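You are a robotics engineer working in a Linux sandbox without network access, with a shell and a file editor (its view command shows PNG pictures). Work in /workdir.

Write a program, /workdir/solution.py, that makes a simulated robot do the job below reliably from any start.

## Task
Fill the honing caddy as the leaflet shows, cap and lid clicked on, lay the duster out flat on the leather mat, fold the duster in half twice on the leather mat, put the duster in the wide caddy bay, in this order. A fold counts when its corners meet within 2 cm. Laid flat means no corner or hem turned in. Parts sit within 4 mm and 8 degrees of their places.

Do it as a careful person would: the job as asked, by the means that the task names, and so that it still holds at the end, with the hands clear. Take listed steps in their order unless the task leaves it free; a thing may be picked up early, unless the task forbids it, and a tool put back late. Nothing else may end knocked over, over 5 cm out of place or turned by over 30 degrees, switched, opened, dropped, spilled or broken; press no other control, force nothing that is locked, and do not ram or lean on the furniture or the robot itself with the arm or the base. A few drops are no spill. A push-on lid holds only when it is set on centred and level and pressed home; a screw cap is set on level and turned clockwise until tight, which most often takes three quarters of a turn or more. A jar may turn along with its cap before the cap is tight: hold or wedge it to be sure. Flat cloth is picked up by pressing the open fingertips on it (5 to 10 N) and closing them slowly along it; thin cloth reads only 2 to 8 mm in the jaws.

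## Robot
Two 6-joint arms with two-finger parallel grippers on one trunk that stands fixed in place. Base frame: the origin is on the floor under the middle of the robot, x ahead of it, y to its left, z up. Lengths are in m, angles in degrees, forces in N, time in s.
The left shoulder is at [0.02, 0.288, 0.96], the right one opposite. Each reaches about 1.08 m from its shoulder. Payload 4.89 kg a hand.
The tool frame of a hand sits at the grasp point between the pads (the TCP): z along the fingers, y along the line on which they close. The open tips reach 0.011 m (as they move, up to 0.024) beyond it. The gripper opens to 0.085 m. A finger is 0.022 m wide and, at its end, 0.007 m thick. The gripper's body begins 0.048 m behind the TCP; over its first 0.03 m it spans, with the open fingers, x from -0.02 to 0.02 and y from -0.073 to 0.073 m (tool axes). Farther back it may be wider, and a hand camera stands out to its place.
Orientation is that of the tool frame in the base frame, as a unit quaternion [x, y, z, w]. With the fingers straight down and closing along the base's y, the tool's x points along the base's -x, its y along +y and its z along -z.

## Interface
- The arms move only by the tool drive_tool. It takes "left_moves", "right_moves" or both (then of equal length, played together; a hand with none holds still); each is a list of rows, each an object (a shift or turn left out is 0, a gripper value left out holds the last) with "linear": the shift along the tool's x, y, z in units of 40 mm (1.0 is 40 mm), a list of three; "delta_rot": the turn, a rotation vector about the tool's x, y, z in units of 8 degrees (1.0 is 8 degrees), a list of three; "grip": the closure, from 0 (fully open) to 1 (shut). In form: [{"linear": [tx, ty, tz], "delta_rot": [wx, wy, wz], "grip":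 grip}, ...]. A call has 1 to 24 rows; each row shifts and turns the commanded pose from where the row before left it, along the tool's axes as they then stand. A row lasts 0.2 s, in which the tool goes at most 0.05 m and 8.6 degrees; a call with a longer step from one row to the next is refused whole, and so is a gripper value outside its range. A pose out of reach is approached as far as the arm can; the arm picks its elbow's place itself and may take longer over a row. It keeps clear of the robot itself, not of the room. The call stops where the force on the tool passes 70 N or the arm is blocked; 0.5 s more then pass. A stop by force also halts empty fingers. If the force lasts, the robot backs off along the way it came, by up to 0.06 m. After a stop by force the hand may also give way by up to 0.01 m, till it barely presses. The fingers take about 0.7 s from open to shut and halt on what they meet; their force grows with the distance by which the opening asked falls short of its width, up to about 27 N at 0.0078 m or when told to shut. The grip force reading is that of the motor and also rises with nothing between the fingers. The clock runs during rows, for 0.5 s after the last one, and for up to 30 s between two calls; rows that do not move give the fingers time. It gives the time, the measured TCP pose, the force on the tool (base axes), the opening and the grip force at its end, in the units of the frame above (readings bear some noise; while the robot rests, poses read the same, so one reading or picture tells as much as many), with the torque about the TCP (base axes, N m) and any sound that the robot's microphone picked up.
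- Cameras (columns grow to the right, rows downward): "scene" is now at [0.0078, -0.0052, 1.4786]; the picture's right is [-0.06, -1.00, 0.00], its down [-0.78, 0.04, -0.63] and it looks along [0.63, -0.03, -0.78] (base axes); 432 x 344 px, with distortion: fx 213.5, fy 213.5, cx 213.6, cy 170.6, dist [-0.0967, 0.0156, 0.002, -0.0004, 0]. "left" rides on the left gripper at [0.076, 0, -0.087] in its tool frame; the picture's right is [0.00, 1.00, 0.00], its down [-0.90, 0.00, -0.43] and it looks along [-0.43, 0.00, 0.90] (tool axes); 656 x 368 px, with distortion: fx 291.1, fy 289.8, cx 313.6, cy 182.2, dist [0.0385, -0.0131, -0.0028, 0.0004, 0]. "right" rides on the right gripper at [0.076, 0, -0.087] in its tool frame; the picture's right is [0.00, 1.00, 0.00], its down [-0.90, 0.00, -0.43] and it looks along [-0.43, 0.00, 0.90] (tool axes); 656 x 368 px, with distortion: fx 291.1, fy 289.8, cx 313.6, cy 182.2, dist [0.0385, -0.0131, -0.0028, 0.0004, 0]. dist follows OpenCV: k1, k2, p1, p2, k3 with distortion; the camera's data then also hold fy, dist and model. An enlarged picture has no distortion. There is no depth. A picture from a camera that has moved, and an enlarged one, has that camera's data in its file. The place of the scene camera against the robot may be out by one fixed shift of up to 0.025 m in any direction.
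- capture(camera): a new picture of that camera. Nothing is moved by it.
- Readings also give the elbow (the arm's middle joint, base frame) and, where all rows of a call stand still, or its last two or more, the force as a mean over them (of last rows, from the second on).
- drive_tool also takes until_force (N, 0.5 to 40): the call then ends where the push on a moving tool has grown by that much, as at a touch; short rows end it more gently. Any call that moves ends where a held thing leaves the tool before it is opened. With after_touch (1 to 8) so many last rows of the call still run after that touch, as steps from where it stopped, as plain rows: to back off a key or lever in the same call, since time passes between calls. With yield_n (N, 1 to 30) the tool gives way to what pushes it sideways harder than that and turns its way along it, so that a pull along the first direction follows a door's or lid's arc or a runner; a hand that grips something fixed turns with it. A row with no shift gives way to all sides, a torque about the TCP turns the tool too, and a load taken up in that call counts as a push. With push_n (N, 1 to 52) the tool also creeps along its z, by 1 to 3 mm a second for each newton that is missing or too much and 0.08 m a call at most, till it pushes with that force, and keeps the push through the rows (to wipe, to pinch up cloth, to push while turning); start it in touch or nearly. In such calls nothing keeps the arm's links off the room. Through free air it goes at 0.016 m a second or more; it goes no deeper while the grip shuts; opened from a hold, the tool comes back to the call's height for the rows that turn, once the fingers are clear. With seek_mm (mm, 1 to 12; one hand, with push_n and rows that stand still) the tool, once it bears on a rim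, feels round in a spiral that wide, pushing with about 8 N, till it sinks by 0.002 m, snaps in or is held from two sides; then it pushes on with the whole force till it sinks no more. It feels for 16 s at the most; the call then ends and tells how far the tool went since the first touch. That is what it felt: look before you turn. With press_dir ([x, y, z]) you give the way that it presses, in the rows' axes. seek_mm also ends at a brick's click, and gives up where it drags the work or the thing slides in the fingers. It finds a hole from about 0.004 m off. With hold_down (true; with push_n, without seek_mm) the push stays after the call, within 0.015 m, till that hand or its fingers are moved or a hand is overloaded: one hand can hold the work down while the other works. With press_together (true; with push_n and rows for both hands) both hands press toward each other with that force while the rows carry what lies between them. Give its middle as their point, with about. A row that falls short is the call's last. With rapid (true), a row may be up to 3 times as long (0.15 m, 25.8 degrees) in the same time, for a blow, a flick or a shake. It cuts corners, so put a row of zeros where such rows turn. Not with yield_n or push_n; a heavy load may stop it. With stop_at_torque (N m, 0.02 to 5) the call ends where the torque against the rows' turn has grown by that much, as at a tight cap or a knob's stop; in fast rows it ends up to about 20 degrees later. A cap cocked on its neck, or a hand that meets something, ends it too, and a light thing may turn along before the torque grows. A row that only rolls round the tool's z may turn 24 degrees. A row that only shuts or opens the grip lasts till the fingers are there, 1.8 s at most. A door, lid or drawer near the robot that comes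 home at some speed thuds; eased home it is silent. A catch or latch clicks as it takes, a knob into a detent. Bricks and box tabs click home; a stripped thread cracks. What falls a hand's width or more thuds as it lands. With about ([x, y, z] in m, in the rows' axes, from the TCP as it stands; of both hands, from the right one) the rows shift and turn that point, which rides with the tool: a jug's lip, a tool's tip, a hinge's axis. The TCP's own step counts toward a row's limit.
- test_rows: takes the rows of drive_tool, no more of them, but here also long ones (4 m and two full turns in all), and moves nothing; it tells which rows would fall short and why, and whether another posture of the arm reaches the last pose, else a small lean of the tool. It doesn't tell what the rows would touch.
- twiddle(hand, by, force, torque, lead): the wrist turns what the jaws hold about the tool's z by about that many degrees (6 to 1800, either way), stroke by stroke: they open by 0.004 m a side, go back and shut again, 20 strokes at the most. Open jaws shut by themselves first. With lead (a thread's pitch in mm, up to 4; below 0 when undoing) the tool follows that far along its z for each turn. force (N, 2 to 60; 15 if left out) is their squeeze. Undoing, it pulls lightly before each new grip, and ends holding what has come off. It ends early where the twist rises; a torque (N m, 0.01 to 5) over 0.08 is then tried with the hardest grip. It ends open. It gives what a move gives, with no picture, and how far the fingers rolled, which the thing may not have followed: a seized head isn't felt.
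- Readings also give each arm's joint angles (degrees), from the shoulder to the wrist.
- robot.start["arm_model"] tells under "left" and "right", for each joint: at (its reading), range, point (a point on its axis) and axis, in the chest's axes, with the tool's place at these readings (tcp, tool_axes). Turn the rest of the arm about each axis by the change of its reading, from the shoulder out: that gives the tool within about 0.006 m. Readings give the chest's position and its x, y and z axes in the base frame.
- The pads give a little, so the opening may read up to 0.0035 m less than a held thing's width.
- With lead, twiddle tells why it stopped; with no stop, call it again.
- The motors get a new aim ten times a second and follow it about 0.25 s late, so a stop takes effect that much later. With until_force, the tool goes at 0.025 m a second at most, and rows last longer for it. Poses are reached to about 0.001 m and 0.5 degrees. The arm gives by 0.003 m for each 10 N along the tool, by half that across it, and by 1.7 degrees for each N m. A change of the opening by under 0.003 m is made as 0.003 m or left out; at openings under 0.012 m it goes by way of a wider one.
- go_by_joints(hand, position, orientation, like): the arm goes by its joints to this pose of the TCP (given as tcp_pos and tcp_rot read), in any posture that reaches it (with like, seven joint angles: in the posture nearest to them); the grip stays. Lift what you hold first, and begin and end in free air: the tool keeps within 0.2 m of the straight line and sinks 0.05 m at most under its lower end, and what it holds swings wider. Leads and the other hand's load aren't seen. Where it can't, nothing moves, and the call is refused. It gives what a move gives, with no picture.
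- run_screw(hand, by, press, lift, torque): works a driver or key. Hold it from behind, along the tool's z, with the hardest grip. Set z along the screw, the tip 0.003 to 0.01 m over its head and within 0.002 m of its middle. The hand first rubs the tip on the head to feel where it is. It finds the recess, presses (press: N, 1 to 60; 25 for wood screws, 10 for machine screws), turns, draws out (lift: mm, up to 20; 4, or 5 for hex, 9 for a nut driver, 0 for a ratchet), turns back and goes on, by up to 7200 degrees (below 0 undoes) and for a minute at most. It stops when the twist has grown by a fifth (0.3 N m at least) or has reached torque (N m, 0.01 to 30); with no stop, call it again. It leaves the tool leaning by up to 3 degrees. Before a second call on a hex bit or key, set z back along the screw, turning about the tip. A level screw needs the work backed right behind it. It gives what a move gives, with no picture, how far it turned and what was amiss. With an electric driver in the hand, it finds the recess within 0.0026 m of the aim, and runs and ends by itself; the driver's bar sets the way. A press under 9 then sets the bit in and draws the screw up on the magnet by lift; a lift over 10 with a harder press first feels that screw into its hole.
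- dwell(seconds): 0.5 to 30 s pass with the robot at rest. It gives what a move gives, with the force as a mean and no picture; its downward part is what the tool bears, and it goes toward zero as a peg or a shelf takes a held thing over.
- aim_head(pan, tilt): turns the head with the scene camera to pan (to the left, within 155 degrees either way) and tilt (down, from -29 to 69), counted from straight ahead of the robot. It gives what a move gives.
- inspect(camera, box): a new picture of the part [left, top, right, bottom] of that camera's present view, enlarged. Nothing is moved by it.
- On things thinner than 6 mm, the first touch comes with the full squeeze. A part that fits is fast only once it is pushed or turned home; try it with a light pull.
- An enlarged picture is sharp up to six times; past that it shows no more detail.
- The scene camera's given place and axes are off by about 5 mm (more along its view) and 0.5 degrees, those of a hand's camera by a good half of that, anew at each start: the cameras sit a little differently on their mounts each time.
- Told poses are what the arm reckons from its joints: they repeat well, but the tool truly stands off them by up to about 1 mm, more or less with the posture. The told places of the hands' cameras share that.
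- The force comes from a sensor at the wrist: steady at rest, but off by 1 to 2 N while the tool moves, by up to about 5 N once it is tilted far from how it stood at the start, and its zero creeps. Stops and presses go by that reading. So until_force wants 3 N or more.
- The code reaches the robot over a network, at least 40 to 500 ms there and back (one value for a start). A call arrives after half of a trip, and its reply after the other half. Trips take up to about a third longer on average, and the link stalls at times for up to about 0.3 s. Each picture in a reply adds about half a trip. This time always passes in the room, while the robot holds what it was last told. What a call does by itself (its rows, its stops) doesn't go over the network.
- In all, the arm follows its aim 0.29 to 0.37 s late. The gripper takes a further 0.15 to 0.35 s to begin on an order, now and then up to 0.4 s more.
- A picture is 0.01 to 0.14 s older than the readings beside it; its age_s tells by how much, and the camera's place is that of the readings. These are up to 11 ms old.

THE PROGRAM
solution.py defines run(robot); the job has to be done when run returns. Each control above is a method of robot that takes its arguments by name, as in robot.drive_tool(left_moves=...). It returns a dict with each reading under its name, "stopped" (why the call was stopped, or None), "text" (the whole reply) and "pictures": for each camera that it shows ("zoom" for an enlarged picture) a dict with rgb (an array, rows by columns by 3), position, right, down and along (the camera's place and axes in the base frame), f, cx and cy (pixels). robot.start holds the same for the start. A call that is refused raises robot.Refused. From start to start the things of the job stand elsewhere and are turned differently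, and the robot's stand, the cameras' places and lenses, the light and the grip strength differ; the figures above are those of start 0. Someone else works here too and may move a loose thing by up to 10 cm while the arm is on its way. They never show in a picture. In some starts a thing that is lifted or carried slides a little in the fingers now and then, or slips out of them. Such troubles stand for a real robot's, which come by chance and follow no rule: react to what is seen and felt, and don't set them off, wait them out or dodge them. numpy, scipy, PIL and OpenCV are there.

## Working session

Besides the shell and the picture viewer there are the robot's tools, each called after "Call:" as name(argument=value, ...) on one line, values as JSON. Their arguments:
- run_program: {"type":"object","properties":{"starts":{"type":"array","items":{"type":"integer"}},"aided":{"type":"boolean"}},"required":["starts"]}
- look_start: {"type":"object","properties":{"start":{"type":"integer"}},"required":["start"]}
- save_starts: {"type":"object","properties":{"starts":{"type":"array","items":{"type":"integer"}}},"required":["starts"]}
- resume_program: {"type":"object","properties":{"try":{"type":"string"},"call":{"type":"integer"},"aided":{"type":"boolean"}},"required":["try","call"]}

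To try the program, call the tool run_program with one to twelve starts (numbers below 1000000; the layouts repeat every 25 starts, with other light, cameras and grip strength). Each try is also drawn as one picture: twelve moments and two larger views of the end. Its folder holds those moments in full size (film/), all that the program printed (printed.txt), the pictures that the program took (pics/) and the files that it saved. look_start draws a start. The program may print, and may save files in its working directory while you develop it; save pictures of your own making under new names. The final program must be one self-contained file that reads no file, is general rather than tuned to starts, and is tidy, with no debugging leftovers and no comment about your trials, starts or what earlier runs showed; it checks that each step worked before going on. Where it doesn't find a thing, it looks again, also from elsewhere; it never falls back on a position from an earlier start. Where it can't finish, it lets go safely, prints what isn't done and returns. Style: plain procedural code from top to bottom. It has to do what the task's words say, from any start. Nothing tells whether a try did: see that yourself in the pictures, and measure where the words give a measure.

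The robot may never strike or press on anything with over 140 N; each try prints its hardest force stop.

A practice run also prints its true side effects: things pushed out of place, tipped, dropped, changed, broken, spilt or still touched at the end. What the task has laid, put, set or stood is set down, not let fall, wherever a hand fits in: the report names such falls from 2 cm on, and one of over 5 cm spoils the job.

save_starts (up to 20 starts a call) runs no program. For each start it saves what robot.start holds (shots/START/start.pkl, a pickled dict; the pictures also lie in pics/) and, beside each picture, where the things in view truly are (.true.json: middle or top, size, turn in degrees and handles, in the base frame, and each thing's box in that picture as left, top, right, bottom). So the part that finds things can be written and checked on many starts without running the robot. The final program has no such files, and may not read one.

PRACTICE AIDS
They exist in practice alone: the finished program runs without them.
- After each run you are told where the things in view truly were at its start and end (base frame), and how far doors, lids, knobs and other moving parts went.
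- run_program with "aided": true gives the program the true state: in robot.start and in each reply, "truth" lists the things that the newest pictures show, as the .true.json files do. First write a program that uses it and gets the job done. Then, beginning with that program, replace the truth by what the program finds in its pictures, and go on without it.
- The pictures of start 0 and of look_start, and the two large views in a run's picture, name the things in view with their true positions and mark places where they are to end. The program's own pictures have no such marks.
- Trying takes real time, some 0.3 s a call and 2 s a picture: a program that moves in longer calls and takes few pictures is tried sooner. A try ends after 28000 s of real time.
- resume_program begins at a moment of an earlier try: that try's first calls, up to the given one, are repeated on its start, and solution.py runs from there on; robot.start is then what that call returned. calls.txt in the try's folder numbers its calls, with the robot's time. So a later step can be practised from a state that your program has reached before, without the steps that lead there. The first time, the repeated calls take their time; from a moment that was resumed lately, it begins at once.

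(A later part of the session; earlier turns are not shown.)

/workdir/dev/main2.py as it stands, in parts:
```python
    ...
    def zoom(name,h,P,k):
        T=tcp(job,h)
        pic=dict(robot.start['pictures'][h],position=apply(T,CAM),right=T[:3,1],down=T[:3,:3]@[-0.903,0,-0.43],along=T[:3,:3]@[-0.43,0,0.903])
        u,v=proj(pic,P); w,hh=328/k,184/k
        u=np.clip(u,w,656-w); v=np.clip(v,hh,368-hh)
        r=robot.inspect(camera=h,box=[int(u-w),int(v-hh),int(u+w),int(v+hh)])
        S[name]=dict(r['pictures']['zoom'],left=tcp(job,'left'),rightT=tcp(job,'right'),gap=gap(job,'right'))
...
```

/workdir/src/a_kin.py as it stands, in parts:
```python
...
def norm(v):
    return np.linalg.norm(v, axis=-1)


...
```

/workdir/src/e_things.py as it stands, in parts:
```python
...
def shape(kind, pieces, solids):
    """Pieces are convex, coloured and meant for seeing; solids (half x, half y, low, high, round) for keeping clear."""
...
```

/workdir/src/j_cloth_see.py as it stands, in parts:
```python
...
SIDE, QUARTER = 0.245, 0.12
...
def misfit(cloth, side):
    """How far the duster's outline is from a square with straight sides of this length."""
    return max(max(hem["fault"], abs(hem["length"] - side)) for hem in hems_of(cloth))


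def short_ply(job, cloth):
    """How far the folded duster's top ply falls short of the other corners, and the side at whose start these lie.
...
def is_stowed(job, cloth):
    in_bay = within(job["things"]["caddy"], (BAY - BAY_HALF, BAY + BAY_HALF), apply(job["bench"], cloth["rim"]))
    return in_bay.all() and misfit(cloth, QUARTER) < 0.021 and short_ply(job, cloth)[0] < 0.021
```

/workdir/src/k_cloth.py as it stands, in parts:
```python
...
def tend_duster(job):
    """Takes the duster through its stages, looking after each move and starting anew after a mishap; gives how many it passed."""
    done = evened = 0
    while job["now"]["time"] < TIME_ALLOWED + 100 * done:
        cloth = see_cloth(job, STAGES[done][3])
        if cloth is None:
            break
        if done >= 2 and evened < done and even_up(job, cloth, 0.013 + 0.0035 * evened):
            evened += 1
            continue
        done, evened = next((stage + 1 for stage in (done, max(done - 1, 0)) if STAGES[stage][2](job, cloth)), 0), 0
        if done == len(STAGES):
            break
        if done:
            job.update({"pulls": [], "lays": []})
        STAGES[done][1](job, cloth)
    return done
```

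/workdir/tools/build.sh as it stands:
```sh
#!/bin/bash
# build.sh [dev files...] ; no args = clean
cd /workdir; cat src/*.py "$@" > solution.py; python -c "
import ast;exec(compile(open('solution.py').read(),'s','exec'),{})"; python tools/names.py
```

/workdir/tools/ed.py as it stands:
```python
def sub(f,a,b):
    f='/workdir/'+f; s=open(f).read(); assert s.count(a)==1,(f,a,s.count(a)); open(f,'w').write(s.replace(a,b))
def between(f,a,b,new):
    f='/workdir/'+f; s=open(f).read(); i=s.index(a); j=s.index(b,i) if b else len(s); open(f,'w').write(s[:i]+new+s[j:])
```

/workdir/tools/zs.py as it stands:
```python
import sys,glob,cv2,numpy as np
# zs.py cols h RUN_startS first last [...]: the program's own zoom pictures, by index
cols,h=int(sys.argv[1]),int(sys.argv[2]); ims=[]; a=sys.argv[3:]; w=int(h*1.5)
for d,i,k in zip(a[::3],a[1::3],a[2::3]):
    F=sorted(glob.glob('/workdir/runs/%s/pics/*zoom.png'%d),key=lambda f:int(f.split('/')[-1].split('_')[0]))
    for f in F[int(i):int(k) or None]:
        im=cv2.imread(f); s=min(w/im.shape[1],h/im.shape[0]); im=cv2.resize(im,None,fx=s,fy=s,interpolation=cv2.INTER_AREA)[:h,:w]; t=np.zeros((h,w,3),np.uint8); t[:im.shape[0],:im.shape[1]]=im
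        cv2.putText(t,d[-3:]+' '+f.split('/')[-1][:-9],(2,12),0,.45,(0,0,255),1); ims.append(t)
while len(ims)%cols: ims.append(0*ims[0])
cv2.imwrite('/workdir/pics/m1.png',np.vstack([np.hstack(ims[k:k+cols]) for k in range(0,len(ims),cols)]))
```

```bash
cd /workdir && for d in runs/00[3-9]_*; do echo $d $(ls $d/pics | grep -c zoom.png); done; ls runs/002_start1 runs/004_start0 runs/004_start0/pics | head -50; python tools/zs.py 3 330 004_start0 0 6
```

```text
runs/004_start0 4
runs/005_start0 4
runs/006_start0 20
runs/007_start0 6
runs/008_start0 11
runs/009_start0 7
runs/002_start1:
pics

runs/004_start0:
calls.txt
film
film.png
pics
printed.txt
solution.py

runs/004_start0/pics:
000_left.json
000_left.png
000_right.json
000_right.png
000_scene.json
000_scene.png
004_scene.json
004_scene.png
005_zoom.json
005_zoom.png
006_zoom.json
006_zoom.png
007_zoom.json
007_zoom.png
008_zoom.json
008_zoom.png
```

View /workdir/pics/m1.png

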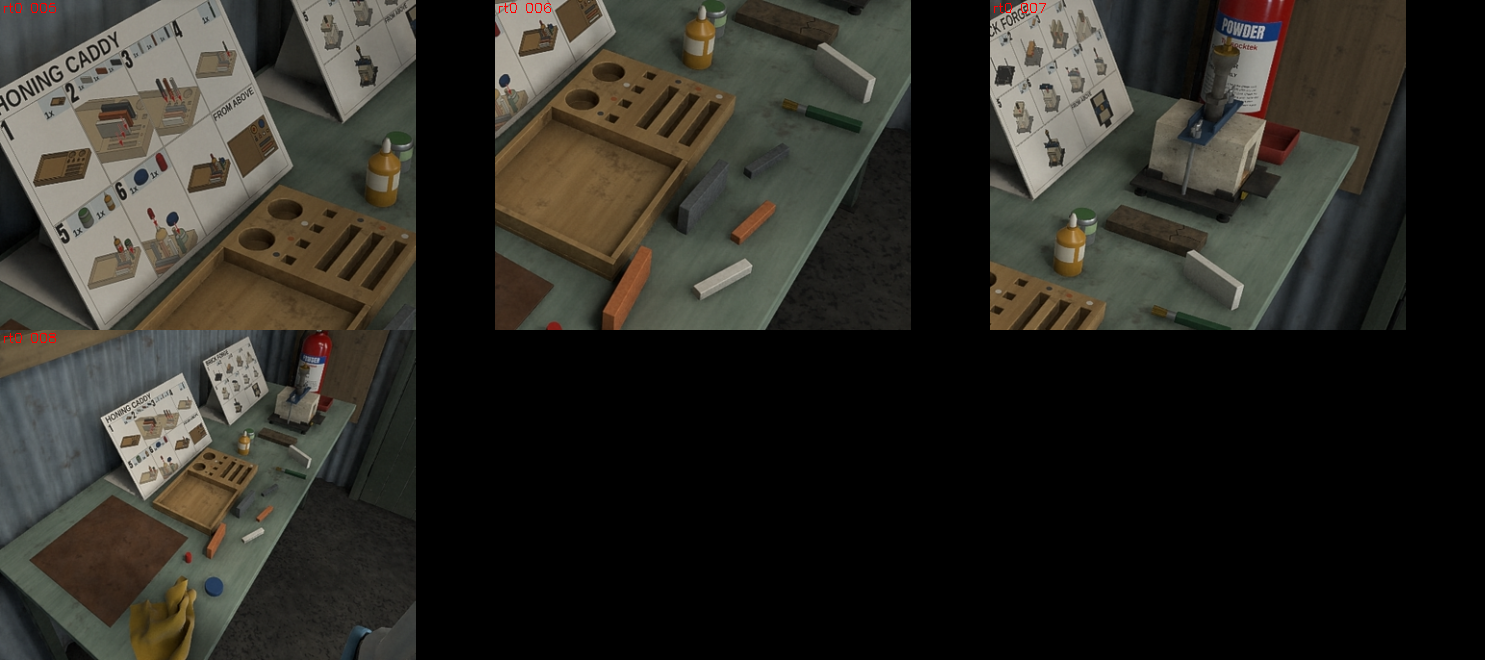

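```bash
cd /workdir && python - <<'EOF'
exec(open('tools/ed.py').read())
sub('src/k_cloth.py','0.013 + 0.0035 * evened','0.013 + 0.0015 * evened')
sub('src/j_cloth_see.py','misfit(cloth, QUARTER) < 0.021 and short_ply(job, cloth)[0] < 0.021','misfit(cloth, QUARTER) < 0.021 and short_ply(job, cloth)[0] < 0.02')
EOF
tools/build.sh; diff solution.py dev/solution_068.keep; cp solution.py dev/solution_069.keep
```

```text
undefined [] unused ['run']
1589c1589
<     return in_bay.all() and misfit(cloth, QUARTER) < 0.021 and short_ply(job, cloth)[0] < 0.02
---
>     return in_bay.all() and misfit(cloth, QUARTER) < 0.021 and short_ply(job, cloth)[0] < 0.021
2064c2064
<         if done >= 2 and evened < done and even_up(job, cloth, 0.013 + 0.0015 * evened):
---
>         if done >= 2 and evened < done and even_up(job, cloth, 0.013 + 0.0035 * evened):
```

Call:
run_program(starts=[412,413,414,415,416,417,418,419,420,421,422,423])

```text
start 412: the program ran to its end; ended at 718 s after 372 calls; force stops 0; side effects: none; picture: runs/069_start412/film.png
truly, at the start (base frame, m): honing caddy middle [0.808, -0.246, 0.755], turned -43.0 degrees; coarse bench stone middle [0.536, -0.167, 0.761], turned 134.0 degrees; coarse slip stone middle [0.742, -0.39, 0.746], turned -135.0 degrees; medium bench stone middle [0.614, -0.256, 0.761], turned -42.0 degrees; medium slip stone middle [0.705, -0.419, 0.746], turned 0.0 degrees; fine bench stone middle [0.984, -0.519, 0.761], turned -104.0 degrees; fine slip stone middle [0.589, -0.313, 0.746], turned 0.0 degrees; brass wire brush middle [0.876, -0.518, 0.746], turned -149.0 degrees; honing oil bottle middle [0.932, -0.598, 0.79], turned -168.0 degrees; polishing paste pot middle [1.092, -0.37, 0.764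], turned 76.0 degrees; nozzle cap middle [0.552, -0.098, 0.754], turned -91.0 degrees; paste pot lid middle [0.498, -0.204, 0.746], turned -36.0 degrees; duster middle [0.397, -0.06, 0.755], its own corners [[0.501, -0.1, 0.747], [0.452, -0.127, 0.745], [0.266, -0.019, 0.741], [0.458, 0.005, 0.741]], 38% lying open; leather mat top [0.651, 0.092, 0.743], turned -45.0 degrees; wide caddy bay top [0.754, -0.196, 0.748], turned -43.0 degrees
truly, at the end (base frame, m): honing caddy middle [0.808, -0.246, 0.755], turned -43.0 degrees; coarse bench stone middle [0.864, -0.329, 0.769], turned 138.0 degrees; coarse slip stone middle [0.85, -0.261, 0.785], turned -43.0 degrees; medium bench stone middle [0.842, -0.352, 0.769], turned -43.0 degrees; medium slip stone middle [0.877, -0.286, 0.785], turned -43.0 degrees; fine bench stone middle [0.822, -0.374, 0.769], turned -43.0 degrees; fine slip stone middle [0.904, -0.312, 0.785], turned -43.0 degrees; brass wire brush middle [0.932, -0.337, 0.802], turned 48.0 degrees; honing oil bottle middle [0.898, -0.231, 0.798], turned -102.0 degrees; polishing paste pot middle [0.952, -0.281, 0.772], turned -5.0 degrees; nozzle cap middle [0.898, -0.231, 0.842], turned -93.0 degrees; paste pot lid middle [0.952, -0.281, 0.795], turned -2.0 degrees; duster middle [0.744, -0.199, 0.752], its own corners [[0.756, -0.12, 0.756], [0.756, -0.126, 0.749], [0.757, -0.124, 0.75], [0.756, -0.116, 0.75]], 26% lying open; leather mat top [0.651, 0.092, 0.743], turned -45.0 degrees; wide caddy bay top [0.754, -0.196, 0.748], turned -43.0 degrees
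Done.

start 413: the program ran to its end; ended at 1655 s after 841 calls; force stops 0; side effects: none; picture: runs/069_start413/film.png
truly, at the start (base frame, m): honing caddy middle [0.832, -0.305, 0.755], turned -46.0 degrees; coarse bench stone middle [0.728, -0.406, 0.761], turned -35.0 degrees; coarse slip stone middle [0.78, -0.553, 0.746], turned 0.0 degrees; medium bench stone middle [0.619, -0.315, 0.761], turned -62.0 degrees; medium slip stone middle [0.697, -0.487, 0.746], turned -135.0 degrees; fine bench stone middle [0.929, -0.658, 0.761], turned 23.0 degrees; fine slip stone middle [0.592, -0.369, 0.746], turned 0.0 degrees; brass wire brush middle [0.856, -0.595, 0.746], turned -150.0 degrees; honing oil bottle middle [1.01, -0.445, 0.79], turned 79.0 degrees; polishing paste pot middle [1.114, -0.439, 0.764], turned 141.0 degrees; nozzle cap middle [0.544, -0.188, 0.754], turned -105.0 degrees; paste pot lid middle [0.472, -0.234, 0.746], turned -147.0 degrees; duster middle [0.411, -0.122, 0.756], its own corners [[0.515, -0.157, 0.741], [0.457, -0.202, 0.744], [0.289, -0.079, 0.741], [0.465, -0.052, 0.741]], 37% lying open; leather mat top [0.651, 0.021, 0.743], turned -45.0 degrees; wide caddy bay top [0.781, -0.252, 0.748], turned -46.0 degrees
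truly, at the end (base frame, m): honing caddy middle [0.832, -0.305, 0.755], turned -46.0 degrees; coarse bench stone middle [0.883, -0.392, 0.769], turned -46.0 degrees; coarse slip stone middle [0.873, -0.323, 0.785], turned -46.0 degrees; medium bench stone middle [0.86, -0.413, 0.769], turned -46.0 degrees; medium slip stone middle [0.899, -0.35, 0.785], turned -46.0 degrees; fine bench stone middle [0.838, -0.435, 0.769], turned -46.0 degrees; fine slip stone middle [0.925, -0.375, 0.785], turned -46.0 degrees; brass wire brush middle [0.951, -0.403, 0.802], turned 44.0 degrees; honing oil bottle middle [0.922, -0.296, 0.798], turned 141.0 degrees; polishing paste pot middle [0.975, -0.349, 0.772], turned 155.0 degrees; nozzle cap middle [0.922, -0.296, 0.842], turned -90.0 degrees; paste pot lid middle [0.975, -0.349, 0.795], turned 147.0 degrees; duster middle [0.768, -0.253, 0.752], its own corners [[0.782, -0.176, 0.749], [0.777, -0.174, 0.756], [0.771, -0.174, 0.756], [0.774, -0.185, 0.768]], 26% lying open; leather mat top [0.651, 0.021, 0.743], turned -45.0 degrees; wide caddy bay top [0.781, -0.252, 0.748], turned -46.0 degrees
Done.

start 414: the program ran to its end; ended at 798 s after 411 calls; force stops 0; side effects: none; picture: runs/069_start414/film.png
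truly, at the start (base frame, m): honing caddy middle [0.849, -0.24, 0.755], turned -48.0 degrees; coarse bench stone middle [0.739, -0.349, 0.761], turned -49.0 degrees; coarse slip stone middle [0.746, -0.462, 0.746], turned 0.0 degrees; medium bench stone middle [0.588, -0.216, 0.761], turned 113.0 degrees; medium slip stone middle [0.669, -0.352, 0.746], turned 0.0 degrees; fine bench stone middle [0.827, -0.446, 0.761], turned -32.0 degrees; fine slip stone middle [0.564, -0.302, 0.746], turned 0.0 degrees; brass wire brush middle [0.939, -0.498, 0.746], turned -122.0 degrees; honing oil bottle middle [1.041, -0.505, 0.79], turned 45.0 degrees; polishing paste pot middle [1.094, -0.359, 0.764], turned -153.0 degrees; nozzle cap middle [0.46, -0.152, 0.754], turned 11.0 degrees; paste pot lid middle [0.505, -0.242, 0.746], turned -138.0 degrees; duster middle [0.407, -0.051, 0.756], its own corners [[0.516, -0.069, 0.756], [0.466, -0.117, 0.741], [0.282, -0.015, 0.741], [0.459, 0.016, 0.741]], 35% lying open; leather mat top [0.651, 0.092, 0.743], turned -45.0 degrees; wide caddy bay top [0.801, -0.185, 0.748], turned -48.0 degrees
truly, at the end (base frame, m): honing caddy middle [0.85, -0.24, 0.755], turned -48.0 degrees; coarse bench stone middle [0.896, -0.329, 0.769], turned -48.0 degrees; coarse slip stone middle [0.89, -0.261, 0.785], turned -48.0 degrees; medium bench stone middle [0.873, -0.35, 0.769], turned 132.0 degrees; medium slip stone middle [0.914, -0.287, 0.785], turned -49.0 degrees; fine bench stone middle [0.85, -0.37, 0.769], turned -48.0 degrees; fine slip stone middle [0.939, -0.316, 0.785], turned -49.0 degrees; brass wire brush middle [0.964, -0.343, 0.802], turned 41.0 degrees; honing oil bottle middle [0.939, -0.235, 0.798], turned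 93.0 degrees; polishing paste pot middle [0.99, -0.29, 0.772], turned -119.0 degrees; nozzle cap middle [0.939, -0.235, 0.842], turned -95.0 degrees; paste pot lid middle [0.99, -0.29, 0.795], turned -91.0 degrees; duster middle [0.786, -0.185, 0.751], its own corners [[0.797, -0.107, 0.749], [0.799, -0.107, 0.75], [0.798, -0.109, 0.752], [0.798, -0.108, 0.749]], 26% lying open; leather mat top [0.651, 0.092, 0.743], turned -45.0 degrees; wide caddy bay top [0.801, -0.185, 0.748], turned -48.0 degrees
Done.

start 415: the program ran to its end; ended at 1321 s after 639 calls; force stops 0; side effects: none; picture: runs/069_start415/film.png
truly, at the start (base frame, m): honing caddy middle [0.826, -0.239, 0.755], turned -48.0 degrees; coarse bench stone middle [0.544, -0.221, 0.761], turned -140.0 degrees; coarse slip stone middle [0.766, -0.404, 0.746], turned -172.0 degrees; medium bench stone middle [0.657, -0.287, 0.761], turned -41.0 degrees; medium slip stone middle [0.665, -0.381, 0.746], turned 0.0 degrees; fine bench stone middle [1.016, -0.404, 0.761], turned 35.0 degrees; fine slip stone middle [0.57, -0.306, 0.746], turned -135.0 degrees; brass wire brush middle [0.884, -0.503, 0.746], turned -129.0 degrees; honing oil bottle middle [0.93, -0.613, 0.79], turned 21.0 degrees; polishing paste pot middle [1.086, -0.453, 0.764], turned -102.0 degrees; nozzle cap middle [0.506, -0.2, 0.754], turned 114.0 degrees; paste pot lid middle [0.575, -0.12, 0.746], turned 41.0 degrees; duster middle [0.405, -0.055, 0.753], its own corners [[0.515, -0.086, 0.752], [0.456, -0.127, 0.741], [0.302, -0.011, 0.741], [0.431, 0.073, 0.741]], 47% lying open; leather mat top [0.651, 0.092, 0.743], turned -45.0 degrees; wide caddy bay top [0.777, -0.184, 0.748], turned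 -48.0 degrees
truly, at the end (base frame, m): honing caddy middle [0.826, -0.239, 0.755], turned -48.0 degrees; coarse bench stone middle [0.873, -0.326, 0.769], turned 132.0 degrees; coarse slip stone middle [0.868, -0.259, 0.785], turned -48.0 degrees; medium bench stone middle [0.85, -0.347, 0.769], turned -48.0 degrees; medium slip stone middle [0.891, -0.286, 0.785], turned -48.0 degrees; fine bench stone middle [0.827, -0.369, 0.769], turned -48.0 degrees; fine slip stone middle [0.916, -0.313, 0.785], turned -48.0 degrees; brass wire brush middle [0.942, -0.341, 0.802], turned 41.0 degrees; honing oil bottle middle [0.918, -0.233, 0.798], turned 86.0 degrees; polishing paste pot middle [0.966, -0.288, 0.772], turned -171.0 degrees; nozzle cap middle [0.918, -0.233, 0.842], turned 108.0 degrees; paste pot lid middle [0.966, -0.288, 0.795], turned 60.0 degrees; duster middle [0.764, -0.188, 0.751], its own corners [[0.77, -0.111, 0.752], [0.777, -0.111, 0.749], [0.775, -0.107, 0.75], [0.768, -0.107, 0.751]], 26% lying open; leather mat top [0.651, 0.092, 0.743], turned -45.0 degrees; wide caddy bay top [0.777, -0.184, 0.748], turned -48.0 degrees
Done.

start 416: the program ran to its end; ended at 729 s after 342 calls; force stops 0; side effects: none; picture: runs/069_start416/film.png
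truly, at the start (base frame, m): honing caddy middle [0.839, -0.248, 0.755], turned -46.0 degrees; coarse bench stone middle [0.734, -0.361, 0.761], turned -53.0 degrees; coarse slip stone middle [0.782, -0.469, 0.746], turned 0.0 degrees; medium bench stone middle [0.598, -0.156, 0.761], turned -90.0 degrees; medium slip stone middle [0.711, -0.395, 0.746], turned -135.0 degrees; fine bench stone middle [0.951, -0.537, 0.761], turned -156.0 degrees; fine slip stone middle [0.573, -0.267, 0.746], turned 0.0 degrees; brass wire brush middle [0.889, -0.523, 0.746], turned -134.0 degrees; honing oil bottle middle [1.076, -0.331, 0.79], turned -12.0 degrees; polishing paste pot middle [1.102, -0.45, 0.764], turned 150.0 degrees; nozzle cap middle [0.644, -0.4, 0.754], turned -138.0 degrees; paste pot lid middle [0.472, -0.213, 0.746], turned 116.0 degrees; duster middle [0.421, -0.048, 0.754], its own corners [[0.529, -0.088, 0.749], [0.482, -0.117, 0.744], [0.306, -0.001, 0.741], [0.477, 0.046, 0.741]], 41% lying open; leather mat top [0.651, 0.092, 0.743], turned -45.0 degrees; wide caddy bay top [0.787, -0.195, 0.748], turned -46.0 degrees
truly, at the end (base frame, m): honing caddy middle [0.839, -0.248, 0.755], turned -46.0 degrees; coarse bench stone middle [0.889, -0.334, 0.769], turned -46.0 degrees; coarse slip stone middle [0.88, -0.266, 0.785], turned -46.0 degrees; medium bench stone middle [0.868, -0.356, 0.769], turned 134.0 degrees; medium slip stone middle [0.906, -0.293, 0.785], turned -46.0 degrees; fine bench stone middle [0.845, -0.378, 0.769], turned 134.0 degrees; fine slip stone middle [0.932, -0.318, 0.785], turned -46.0 degrees; brass wire brush middle [0.957, -0.346, 0.802], turned 44.0 degrees; honing oil bottle middle [0.929, -0.239, 0.798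], turned -110.0 degrees; polishing paste pot middle [0.981, -0.291, 0.772], turned 82.0 degrees; nozzle cap middle [0.929, -0.239, 0.842], turned -123.0 degrees; paste pot lid middle [0.981, -0.291, 0.795], turned 167.0 degrees; duster middle [0.78, -0.202, 0.753], its own corners [[0.793, -0.123, 0.752], [0.786, -0.13, 0.749], [0.786, -0.123, 0.749], [0.787, -0.122, 0.751]], 26% lying open; leather mat top [0.651, 0.092, 0.743], turned -45.0 degrees; wide caddy bay top [0.787, -0.195, 0.748], turned -46.0 degrees
Done.

start 417: the program ran to its end; ended at 1014 s after 474 calls; force stops 0; side effects: none; picture: runs/069_start417/film.png
truly, at the start (base frame, m): honing caddy middle [0.871, -0.188, 0.755], turned -50.0 degrees; coarse bench stone middle [0.829, -0.403, 0.761], turned -53.0 degrees; coarse slip stone middle [0.814, -0.444, 0.746], turned 0.0 degrees; medium bench stone middle [0.591, -0.134, 0.761], turned -57.0 degrees; medium slip stone middle [0.734, -0.37, 0.746], turned 0.0 degrees; fine bench stone middle [1.075, -0.477, 0.761], turned -176.0 degrees; fine slip stone middle [0.586, -0.228, 0.746], turned 0.0 degrees; brass wire brush middle [0.984, -0.416, 0.746], turned -139.0 degrees; honing oil bottle middle [0.975, -0.526, 0.79], turned -170.0 degrees; polishing paste pot middle [1.1, -0.324, 0.764], turned -33.0 degrees; nozzle cap middle [0.779, -0.304, 0.754], turned 24.0 degrees; paste pot lid middle [0.497, -0.153, 0.746], turned -93.0 degrees; duster middle [0.414, -0.007, 0.752], its own corners [[0.529, -0.042, 0.751], [0.479, -0.072, 0.748], [0.299, 0.025, 0.741], [0.437, 0.116, 0.741]], 46% lying open; leather mat top [0.686, 0.127, 0.743], turned -45.0 degrees; wide caddy bay top [0.824, -0.132, 0.748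], turned -50.0 degrees
truly, at the end (base frame, m): honing caddy middle [0.859, -0.199, 0.755], turned -56.0 degrees; coarse bench stone middle [0.894, -0.292, 0.769], turned -56.0 degrees; coarse slip stone middle [0.897, -0.223, 0.785], turned -56.0 degrees; medium bench stone middle [0.869, -0.31, 0.769], turned -55.0 degrees; medium slip stone middle [0.917, -0.254, 0.785], turned -55.0 degrees; fine bench stone middle [0.842, -0.327, 0.769], turned 124.0 degrees; fine slip stone middle [0.939, -0.285, 0.785], turned 34.0 degrees; brass wire brush middle [0.959, -0.315, 0.802], turned 35.0 degrees; honing oil bottle middle [0.95, -0.205, 0.798], turned -125.0 degrees; polishing paste pot middle [0.992, -0.266, 0.772], turned -33.0 degrees; nozzle cap middle [0.95, -0.205, 0.842], turned -1.0 degrees; paste pot lid middle [0.992, -0.266, 0.795], turned -67.0 degrees; duster middle [0.805, -0.137, 0.752], its own corners [[0.833, -0.064, 0.749], [0.83, -0.061, 0.749], [0.826, -0.063, 0.75], [0.827, -0.064, 0.761]], 26% lying open; leather mat top [0.686, 0.127, 0.743], turned -45.0 degrees; wide caddy bay top [0.818, -0.138, 0.748], turned -56.0 degrees
Done.

start 418: the program ran to its end; ended at 630 s after 345 calls; force stops 0; side effects: none; picture: runs/069_start418/film.png
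truly, at the start (base frame, m): honing caddy middle [0.856, -0.212, 0.755], turned -45.0 degrees; coarse bench stone middle [0.763, -0.329, 0.761], turned 123.0 degrees; coarse slip stone middle [0.824, -0.475, 0.746], turned 0.0 degrees; medium bench stone middle [0.68, -0.24, 0.761], turned -56.0 degrees; medium slip stone middle [0.708, -0.357, 0.746], turned 0.0 degrees; fine bench stone middle [1.047, -0.471, 0.761], turned -115.0 degrees; fine slip stone middle [0.578, -0.224, 0.746], turned -135.0 degrees; brass wire brush middle [0.917, -0.509, 0.746], turned -134.0 degrees; honing oil bottle middle [1.004, -0.412, 0.79], turned 52.0 degrees; polishing paste pot middle [0.84, -0.4, 0.764], turned -144.0 degrees; nozzle cap middle [0.528, -0.098, 0.754], turned 30.0 degrees; paste pot lid middle [0.609, -0.118, 0.746], turned 40.0 degrees; duster middle [0.436, -0.021, 0.756], its own corners [[0.541, -0.039, 0.744], [0.492, -0.069, 0.745], [0.296, -0.003, 0.741], [0.5, 0.065, 0.741]], 40% lying open; leather mat top [0.686, 0.127, 0.743], turned -45.0 degrees; wide caddy bay top [0.804, -0.16, 0.748], turned -45.0 degrees
truly, at the end (base frame, m): honing caddy middle [0.856, -0.212, 0.755], turned -45.0 degrees; coarse bench stone middle [0.908, -0.297, 0.769], turned 135.0 degrees; coarse slip stone middle [0.898, -0.23, 0.785], turned -45.0 degrees; medium bench stone middle [0.886, -0.32, 0.769], turned -45.0 degrees; medium slip stone middle [0.923, -0.256, 0.785], turned -45.0 degrees; fine bench stone middle [0.864, -0.342, 0.769], turned 135.0 degrees; fine slip stone middle [0.95, -0.283, 0.785], turned -45.0 degrees; brass wire brush middle [0.976, -0.308, 0.802], turned 45.0 degrees; honing oil bottle middle [0.946, -0.202, 0.798], turned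 94.0 degrees; polishing paste pot middle [0.999, -0.253, 0.772], turned -102.0 degrees; nozzle cap middle [0.946, -0.202, 0.842], turned -59.0 degrees; paste pot lid middle [0.999, -0.253, 0.795], turned 78.0 degrees; duster middle [0.795, -0.171, 0.752], its own corners [[0.792, -0.09, 0.752], [0.796, -0.096, 0.749], [0.794, -0.094, 0.749], [0.791, -0.086, 0.75]], 27% lying open; leather mat top [0.686, 0.127, 0.743], turned -45.0 degrees; wide caddy bay top [0.804, -0.16, 0.748], turned -45.0 degrees
Done.

start 419: the program ran to its end; ended at 657 s after 372 calls; force stops 0; side effects: none; picture: runs/069_start419/film.png
truly, at the start (base frame, m): honing caddy middle [0.833, -0.243, 0.755], turned -41.0 degrees; coarse bench stone middle [0.651, -0.277, 0.761], turned 135.0 degrees; coarse slip stone middle [0.8, -0.476, 0.746], turned 0.0 degrees; medium bench stone middle [0.531, -0.281, 0.761], turned 140.0 degrees; medium slip stone middle [0.731, -0.41, 0.746], turned -135.0 degrees; fine bench stone middle [1.078, -0.452, 0.761], turned 147.0 degrees; fine slip stone middle [0.601, -0.274, 0.746], turned -135.0 degrees; brass wire brush middle [0.899, -0.515, 0.746], turned -115.0 degrees; honing oil bottle middle [0.941, -0.583, 0.79], turned 46.0 degrees; polishing paste pot middle [1.118, -0.39, 0.764], turned 153.0 degrees; nozzle cap middle [0.578, -0.132, 0.754], turned 49.0 degrees; paste pot lid middle [0.49, -0.153, 0.746], turned -44.0 degrees; duster middle [0.405, -0.039, 0.753], its own corners [[0.51, -0.092, 0.755], [0.456, -0.127, 0.743], [0.29, 0.002, 0.741], [0.45, 0.073, 0.742]], 47% lying open; leather mat top [0.651, 0.092, 0.743], turned -45.0 degrees; wide caddy bay top [0.777, -0.195, 0.748], turned -41.0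 degrees
truly, at the end (base frame, m): honing caddy middle [0.833, -0.243, 0.755], turned -41.0 degrees; coarse bench stone middle [0.891, -0.325, 0.769], turned 139.0 degrees; coarse slip stone middle [0.875, -0.258, 0.785], turned -41.0 degrees; medium bench stone middle [0.87, -0.348, 0.769], turned 139.0 degrees; medium slip stone middle [0.903, -0.282, 0.785], turned -41.0 degrees; fine bench stone middle [0.85, -0.372, 0.769], turned 139.0 degrees; fine slip stone middle [0.932, -0.306, 0.785], turned -41.0 degrees; brass wire brush middle [0.959, -0.33, 0.802], turned 49.0 degrees; honing oil bottle middle [0.922, -0.227, 0.798], turned 116.0 degrees; polishing paste pot middle [0.979, -0.274, 0.772], turned -174.0 degrees; nozzle cap middle [0.922, -0.227, 0.842], turned 38.0 degrees; paste pot lid middle [0.979, -0.274, 0.795], turned -131.0 degrees; duster middle [0.765, -0.204, 0.751], its own corners [[0.768, -0.122, 0.75], [0.764, -0.125, 0.754], [0.764, -0.126, 0.755], [0.766, -0.127, 0.749]], 27% lying open; leather mat top [0.651, 0.092, 0.743], turned -45.0 degrees; wide caddy bay top [0.777, -0.195, 0.748], turned -41.0 degrees
Done.

start 420: the program ran to its end; ended at 1653 s after 789 calls; force stops 0; side effects: none; picture: runs/069_start420/film.png
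truly, at the start (base frame, m): honing caddy middle [0.878, -0.186, 0.755], turned -45.0 degrees; coarse bench stone middle [0.792, -0.283, 0.761], turned -45.0 degrees; coarse slip stone middle [0.828, -0.393, 0.746], turned -135.0 degrees; medium bench stone middle [0.663, -0.058, 0.761], turned -52.0 degrees; medium slip stone middle [0.762, -0.317, 0.746], turned 0.0 degrees; fine bench stone middle [1.024, -0.553, 0.761], turned 132.0 degrees; fine slip stone middle [0.636, -0.191, 0.746], turned -135.0 degrees; brass wire brush middle [0.995, -0.409, 0.746], turned -118.0 degrees; honing oil bottle middle [1.111, -0.326, 0.79], turned 69.0 degrees; polishing paste pot middle [1.091, -0.419, 0.764], turned 80.0 degrees; nozzle cap middle [0.692, -0.271, 0.754], turned 142.0 degrees; paste pot lid middle [0.595, -0.108, 0.746], turned 159.0 degrees; duster middle [0.484, 0.018, 0.756], its own corners [[0.586, -0.007, 0.751], [0.532, -0.054, 0.747], [0.348, 0.036, 0.741], [0.535, 0.134, 0.746]], 45% lying open; leather mat top [0.721, 0.162, 0.743], turned -45.0 degrees; wide caddy bay top [0.826, -0.134, 0.748], turned -45.0 degrees
truly, at the end (base frame, m): honing caddy middle [0.866, -0.196, 0.755], turned -52.0 degrees; coarse bench stone middle [0.908, -0.287, 0.769], turned -51.0 degrees; coarse slip stone middle [0.905, -0.218, 0.785], turned -52.0 degrees; medium bench stone middle [0.884, -0.306, 0.769], turned -51.0 degrees; medium slip stone middle [0.929, -0.247, 0.785], turned -52.0 degrees; fine bench stone middle [0.859, -0.325, 0.769], turned 128.0 degrees; fine slip stone middle [0.952, -0.275, 0.785], turned -52.0 degrees; brass wire brush middle [0.975, -0.305, 0.802], turned 39.0 degrees; honing oil bottle middle [0.958, -0.196, 0.798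], turned -1.0 degrees; polishing paste pot middle [1.003, -0.253, 0.772], turned 110.0 degrees; nozzle cap middle [0.958, -0.196, 0.842], turned 147.0 degrees; paste pot lid middle [1.003, -0.253, 0.795], turned -170.0 degrees; duster middle [0.807, -0.139, 0.751], its own corners [[0.822, -0.059, 0.749], [0.821, -0.058, 0.75], [0.823, -0.063, 0.754], [0.823, -0.063, 0.749]], 27% lying open; leather mat top [0.721, 0.162, 0.743], turned -45.0 degrees; wide caddy bay top [0.821, -0.138, 0.748], turned -52.0 degrees
Done.

start 421: the program ran to its end; ended at 1681 s after 841 calls; force stops 0; side effects: none; picture: runs/069_start421/film.png
truly, at the start (base frame, m): honing caddy middle [0.913, -0.161, 0.755], turned -49.0 degrees; coarse bench stone middle [0.823, -0.306, 0.761], turned -58.0 degrees; coarse slip stone middle [0.905, -0.4, 0.746], turned 27.0 degrees; medium bench stone middle [0.69, -0.165, 0.761], turned 136.0 degrees; medium slip stone middle [0.735, -0.292, 0.746], turned 0.0 degrees; fine bench stone middle [0.913, -0.502, 0.761], turned -42.0 degrees; fine slip stone middle [0.661, -0.23, 0.746], turned 0.0 degrees; brass wire brush middle [0.963, -0.44, 0.746], turned -127.0 degrees; honing oil bottle middle [1.136, -0.364, 0.79], turned 115.0 degrees; polishing paste pot middle [1.067, -0.464, 0.764], turned 77.0 degrees; nozzle cap middle [0.444, -0.045, 0.754], turned 63.0 degrees; paste pot lid middle [0.619, -0.1, 0.746], turned 143.0 degrees; duster middle [0.48, 0.039, 0.753], its own corners [[0.59, 0.007, 0.756], [0.534, -0.037, 0.743], [0.37, 0.089, 0.742], [0.54, 0.102, 0.741]], 39% lying open; leather mat top [0.721, 0.162, 0.743], turned -45.0 degrees; wide caddy bay top [0.865, -0.106, 0.748], turned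 -49.0 degrees
truly, at the end (base frame, m): honing caddy middle [0.879, -0.184, 0.755], turned -64.0 degrees; coarse bench stone middle [0.899, -0.282, 0.769], turned -64.0 degrees; coarse slip stone middle [0.912, -0.215, 0.785], turned -63.0 degrees; medium bench stone middle [0.872, -0.296, 0.769], turned 116.0 degrees; medium slip stone middle [0.928, -0.248, 0.785], turned 26.0 degrees; fine bench stone middle [0.843, -0.309, 0.769], turned -64.0 degrees; fine slip stone middle [0.944, -0.281, 0.785], turned 27.0 degrees; brass wire brush middle [0.961, -0.314, 0.802], turned 28.0 degrees; honing oil bottle middle [0.967, -0.204, 0.798], turned 127.0 degrees; polishing paste pot middle [1.0, -0.27, 0.772], turned 53.0 degrees; nozzle cap middle [0.967, -0.204, 0.842], turned 2.0 degrees; paste pot lid middle [1.0, -0.27, 0.795], turned 154.0 degrees; duster middle [0.83, -0.116, 0.752], its own corners [[0.863, -0.046, 0.749], [0.863, -0.045, 0.749], [0.858, -0.044, 0.754], [0.859, -0.049, 0.765]], 27% lying open; leather mat top [0.721, 0.162, 0.743], turned -45.0 degrees; wide caddy bay top [0.846, -0.118, 0.748], turned -64.0 degrees
Done.

start 422: the program ran to its end; ended at 761 s after 416 calls; force stops 0; side effects: none; picture: runs/069_start422/film.png
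truly, at the start (base frame, m): honing caddy middle [0.846, -0.213, 0.755], turned -44.0 degrees; coarse bench stone middle [0.766, -0.35, 0.761], turned -44.0 degrees; coarse slip stone middle [0.842, -0.447, 0.746], turned 0.0 degrees; medium bench stone middle [0.666, -0.223, 0.761], turned -44.0 degrees; medium slip stone middle [0.693, -0.32, 0.746], turned -135.0 degrees; fine bench stone middle [0.72, -0.392, 0.761], turned 136.0 degrees; fine slip stone middle [0.605, -0.259, 0.746], turned 45.0 degrees; brass wire brush middle [0.974, -0.482, 0.746], turned -132.0 degrees; honing oil bottle middle [1.122, -0.404, 0.79], turned -95.0 degrees; polishing paste pot middle [1.045, -0.341, 0.764], turned -26.0 degrees; nozzle cap middle [0.612, -0.128, 0.754], turned 59.0 degrees; paste pot lid middle [0.569, -0.162, 0.746], turned -42.0 degrees; duster middle [0.439, 0.0, 0.754], its own corners [[0.549, -0.026, 0.754], [0.486, -0.068, 0.741], [0.297, 0.005, 0.747], [0.471, 0.101, 0.741]], 43% lying open; leather mat top [0.686, 0.127, 0.743], turned -45.0 degrees; wide caddy bay top [0.793, -0.162, 0.748], turned -44.0 degrees
truly, at the end (base frame, m): honing caddy middle [0.846, -0.213, 0.755], turned -44.0 degrees; coarse bench stone middle [0.899, -0.297, 0.769], turned -44.0 degrees; coarse slip stone middle [0.887, -0.23, 0.785], turned -45.0 degrees; medium bench stone middle [0.876, -0.319, 0.769], turned -44.0 degrees; medium slip stone middle [0.915, -0.256, 0.785], turned -44.0 degrees; fine bench stone middle [0.855, -0.342, 0.769], turned 136.0 degrees; fine slip stone middle [0.942, -0.281, 0.785], turned -44.0 degrees; brass wire brush middle [0.967, -0.307, 0.802], turned 46.0 degrees; honing oil bottle middle [0.935, -0.201, 0.798], turned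 -156.0 degrees; polishing paste pot middle [0.988, -0.252, 0.772], turned 33.0 degrees; nozzle cap middle [0.935, -0.201, 0.842], turned 49.0 degrees; paste pot lid middle [0.988, -0.252, 0.795], turned 0.0 degrees; duster middle [0.78, -0.161, 0.751], its own corners [[0.787, -0.083, 0.75], [0.791, -0.08, 0.755], [0.789, -0.084, 0.754], [0.788, -0.086, 0.749]], 26% lying open; leather mat top [0.686, 0.127, 0.743], turned -45.0 degrees; wide caddy bay top [0.793, -0.162, 0.748], turned -44.0 degrees
Done.

start 423: the program ran to its end; ended at 1515 s after 743 calls; force stops 0; side effects: none; picture: runs/069_start423/film.png
truly, at the start (base frame, m): honing caddy middle [0.825, -0.251, 0.755], turned -43.0 degrees; coarse bench stone middle [0.723, -0.366, 0.761], turned -49.0 degrees; coarse slip stone middle [0.765, -0.487, 0.746], turned -135.0 degrees; medium bench stone middle [0.596, -0.226, 0.761], turned -48.0 degrees; medium slip stone middle [0.66, -0.38, 0.746], turned 0.0 degrees; fine bench stone middle [0.808, -0.452, 0.761], turned -48.0 degrees; fine slip stone middle [0.57, -0.275, 0.746], turned 45.0 degrees; brass wire brush middle [0.971, -0.431, 0.746], turned -161.0 degrees; honing oil bottle middle [0.987, -0.519, 0.79], turned -117.0 degrees; polishing paste pot middle [1.118, -0.367, 0.764], turned -46.0 degrees; nozzle cap middle [0.52, -0.039, 0.754], turned 50.0 degrees; paste pot lid middle [0.474, -0.188, 0.746], turned -103.0 degrees; duster middle [0.404, -0.051, 0.756], its own corners [[0.507, -0.086, 0.755], [0.459, -0.119, 0.742], [0.304, 0.009, 0.741], [0.465, 0.022, 0.741]], 38% lying open; leather mat top [0.651, 0.092, 0.743], turned -45.0 degrees; wide caddy bay top [0.772, -0.201, 0.748], turned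 -43.0 degrees
truly, at the end (base frame, m): honing caddy middle [0.825, -0.251, 0.755], turned -43.0 degrees; coarse bench stone middle [0.879, -0.335, 0.769], turned -43.0 degrees; coarse slip stone middle [0.867, -0.268, 0.785], turned -43.0 degrees; medium bench stone middle [0.859, -0.357, 0.769], turned -43.0 degrees; medium slip stone middle [0.894, -0.292, 0.785], turned -43.0 degrees; fine bench stone middle [0.838, -0.379, 0.769], turned -43.0 degrees; fine slip stone middle [0.921, -0.318, 0.785], turned -43.0 degrees; brass wire brush middle [0.949, -0.342, 0.802], turned 48.0 degrees; honing oil bottle middle [0.915, -0.237, 0.798], turned -60.0 degrees; polishing paste pot middle [0.97, -0.287, 0.772], turned -28.0 degrees; nozzle cap middle [0.915, -0.237, 0.842], turned -96.0 degrees; paste pot lid middle [0.97, -0.287, 0.795], turned -49.0 degrees; duster middle [0.76, -0.198, 0.752], its own corners [[0.773, -0.121, 0.75], [0.767, -0.12, 0.754], [0.768, -0.124, 0.754], [0.774, -0.12, 0.749]], 26% lying open; leather mat top [0.651, 0.092, 0.743], turned -45.0 degrees; wide caddy bay top [0.772, -0.201, 0.748], turned -43.0 degrees
Done.
```

```bash
cd /workdir && python - <<'EOF'
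import numpy as np
from scipy.spatial.distance import pdist
# caddy x y yaw | coarseB coarseS medB medS fineB fineS brush bottle pot | duster corners (mm)
D={412:"808 -246 -43|864 -329 850 -261 842 -352 877 -286 822 -374 904 -312 932 -337 898 -231 952 -281|756 -120 756 756 -126 749 757 -124 750 756 -116 750",
413:"832 -305 -46|883 -392 873 -323 860 -413 899 -350 838 -435 925 -375 951 -403 922 -296 975 -349|782 -176 749 777 -174 756 771 -174 756 774 -185 768",
414:"850 -240 -48|896 -329 890 -261 873 -350 914 -287 850 -370 939 -316 964 -343 939 -235 990 -290|797 -107 749 799 -107 750 798 -109 752 798 -108 749",
415:"826 -239 -48|873 -326 868 -259 850 -347 891 -286 827 -369 916 -313 942 -341 918 -233 966 -288|770 -111 752 777 -111 749 775 -107 750 768 -107 751",
416:"839 -248 -46|889 -334 880 -266 868 -356 906 -293 845 -378 932 -318 957 -346 929 -239 981 -291|793 -123 752 786 -130 749 786 -123 749 787 -122 751",
417:"859 -199 -56|894 -292 897 -223 869 -310 917 -254 842 -327 939 -285 959 -315 950 -205 992 -266|833 -64 749 830 -61 749 826 -63 750 827 -64 761",
418:"856 -212 -45|908 -297 898 -230 886 -320 923 -256 864 -342 950 -283 976 -308 946 -202 999 -253|792 -90 752 796 -96 749 794 -94 749 791 -86 750",
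419:"833 -243 -41|891 -325 875 -258 870 -348 903 -282 850 -372 932 -306 959 -330 922 -227 979 -274|768 -122 750 764 -125 754 764 -126 755 766 -127 749",
420:"866 -196 -52|908 -287 905 -218 884 -306 929 -247 859 -325 952 -275 975 -305 958 -196 1003 -253|822 -59 749 821 -58 750 823 -63 754 823 -63 749",
421:"879 -184 -64|899 -282 912 -215 872 -296 928 -248 843 -309 944 -281 961 -314 967 -204 1000 -270|863 -46 749 863 -45 749 858 -44 754 859 -49 765",
422:"846 -213 -44|899 -297 887 -230 876 -319 915 -256 855 -342 942 -281 967 -307 935 -201 988 -252|787 -83 750 791 -80 755 789 -84 754 788 -86 749",
423:"825 -251 -43|879 -335 867 -268 859 -357 894 -292 838 -379 921 -318 949 -342 915 -237 970 -287|773 -121 750 767 -120 754 768 -124 754 774 -120 749"}
S=np.array([(97.4,-24.1),(42.5,16.9),(97.4,-55.1),(79.5,16.9),(97.4,-86.1),(116.5,16.9),(153.5,16.9),(56.8,70.8),(130.3,70.8)])
for s,t in D.items():
    c,p,k=(np.array(x.split(),float) for x in t.split('|')); a=np.radians(c[2]); R=np.array([[np.cos(a),-np.sin(a)],[np.sin(a),np.cos(a)]])
    k=k.reshape(4,3)
    print(s,'worst part %.1f mm'%np.linalg.norm((p.reshape(-1,2)-c[:2])@R-S,axis=1).max(),' corners 3D %.1f flat %.1f'%(pdist(k).max(),pdist(k[:,:2]).max()))
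EOF
OMP_NUM_THREADS=1 python - <<'EOF'
import glob,cv2,numpy as np
ims=[]; h=118; w=187
for s in range(412,424):
    F=sorted(glob.glob('/workdir/runs/069_start%d/pics/*zoom.png'%s),key=lambda f:int(f.split('/')[-1].split('_')[0]))
    N=[int(f.split('/')[-1].split('_')[0]) for f in F]
    pairs=[F[k] for k in range(1,len(F)) if N[k]-N[k-1]==2][-8:]
    for f in pairs:
        im=cv2.imread(f); z=min(w/im.shape[1],h/im.shape[0]); im=cv2.resize(im,None,fx=z,fy=z,interpolation=cv2.INTER_AREA)[:h,:w]; im=np.clip(im*(220/np.percentile(im,99)),0,255).astype(np.uint8); t=np.zeros((h,w,3),np.uint8); t[:im.shape[0],:im.shape[1]]=im
        cv2.putText(t,'%d %s'%(s,f.split('/')[-1][:-9]),(2,11),0,.4,(0,0,255),1); ims.append(t)
cv2.imwrite('/workdir/pics/m1.png',np.vstack([np.hstack(ims[k:k+8]) for k in range(0,len(ims),8)]))
EOF
```

```text
412 worst part 2.1 mm  corners 3D 10.0 flat 10.0
413 worst part 2.1 mm  corners 3D 22.5 flat 12.0
414 worst part 1.9 mm  corners 3D 3.7 flat 2.2
415 worst part 1.6 mm  corners 3D 10.0 flat 9.8
416 worst part 2.1 mm  corners 3D 10.3 flat 9.9
417 worst part 2.0 mm  corners 3D 13.4 flat 7.1
418 worst part 1.3 mm  corners 3D 11.2 flat 11.2
419 worst part 1.6 mm  corners 3D 7.5 flat 5.7
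420 worst part 2.6 mm  corners 3D 6.7 flat 5.4
421 worst part 1.3 mm  corners 3D 17.0 flat 5.7
422 worst part 2.2 mm  corners 3D 9.0 flat 6.7
423 worst part 1.8 mm  corners 3D 8.8 flat 7.2
```

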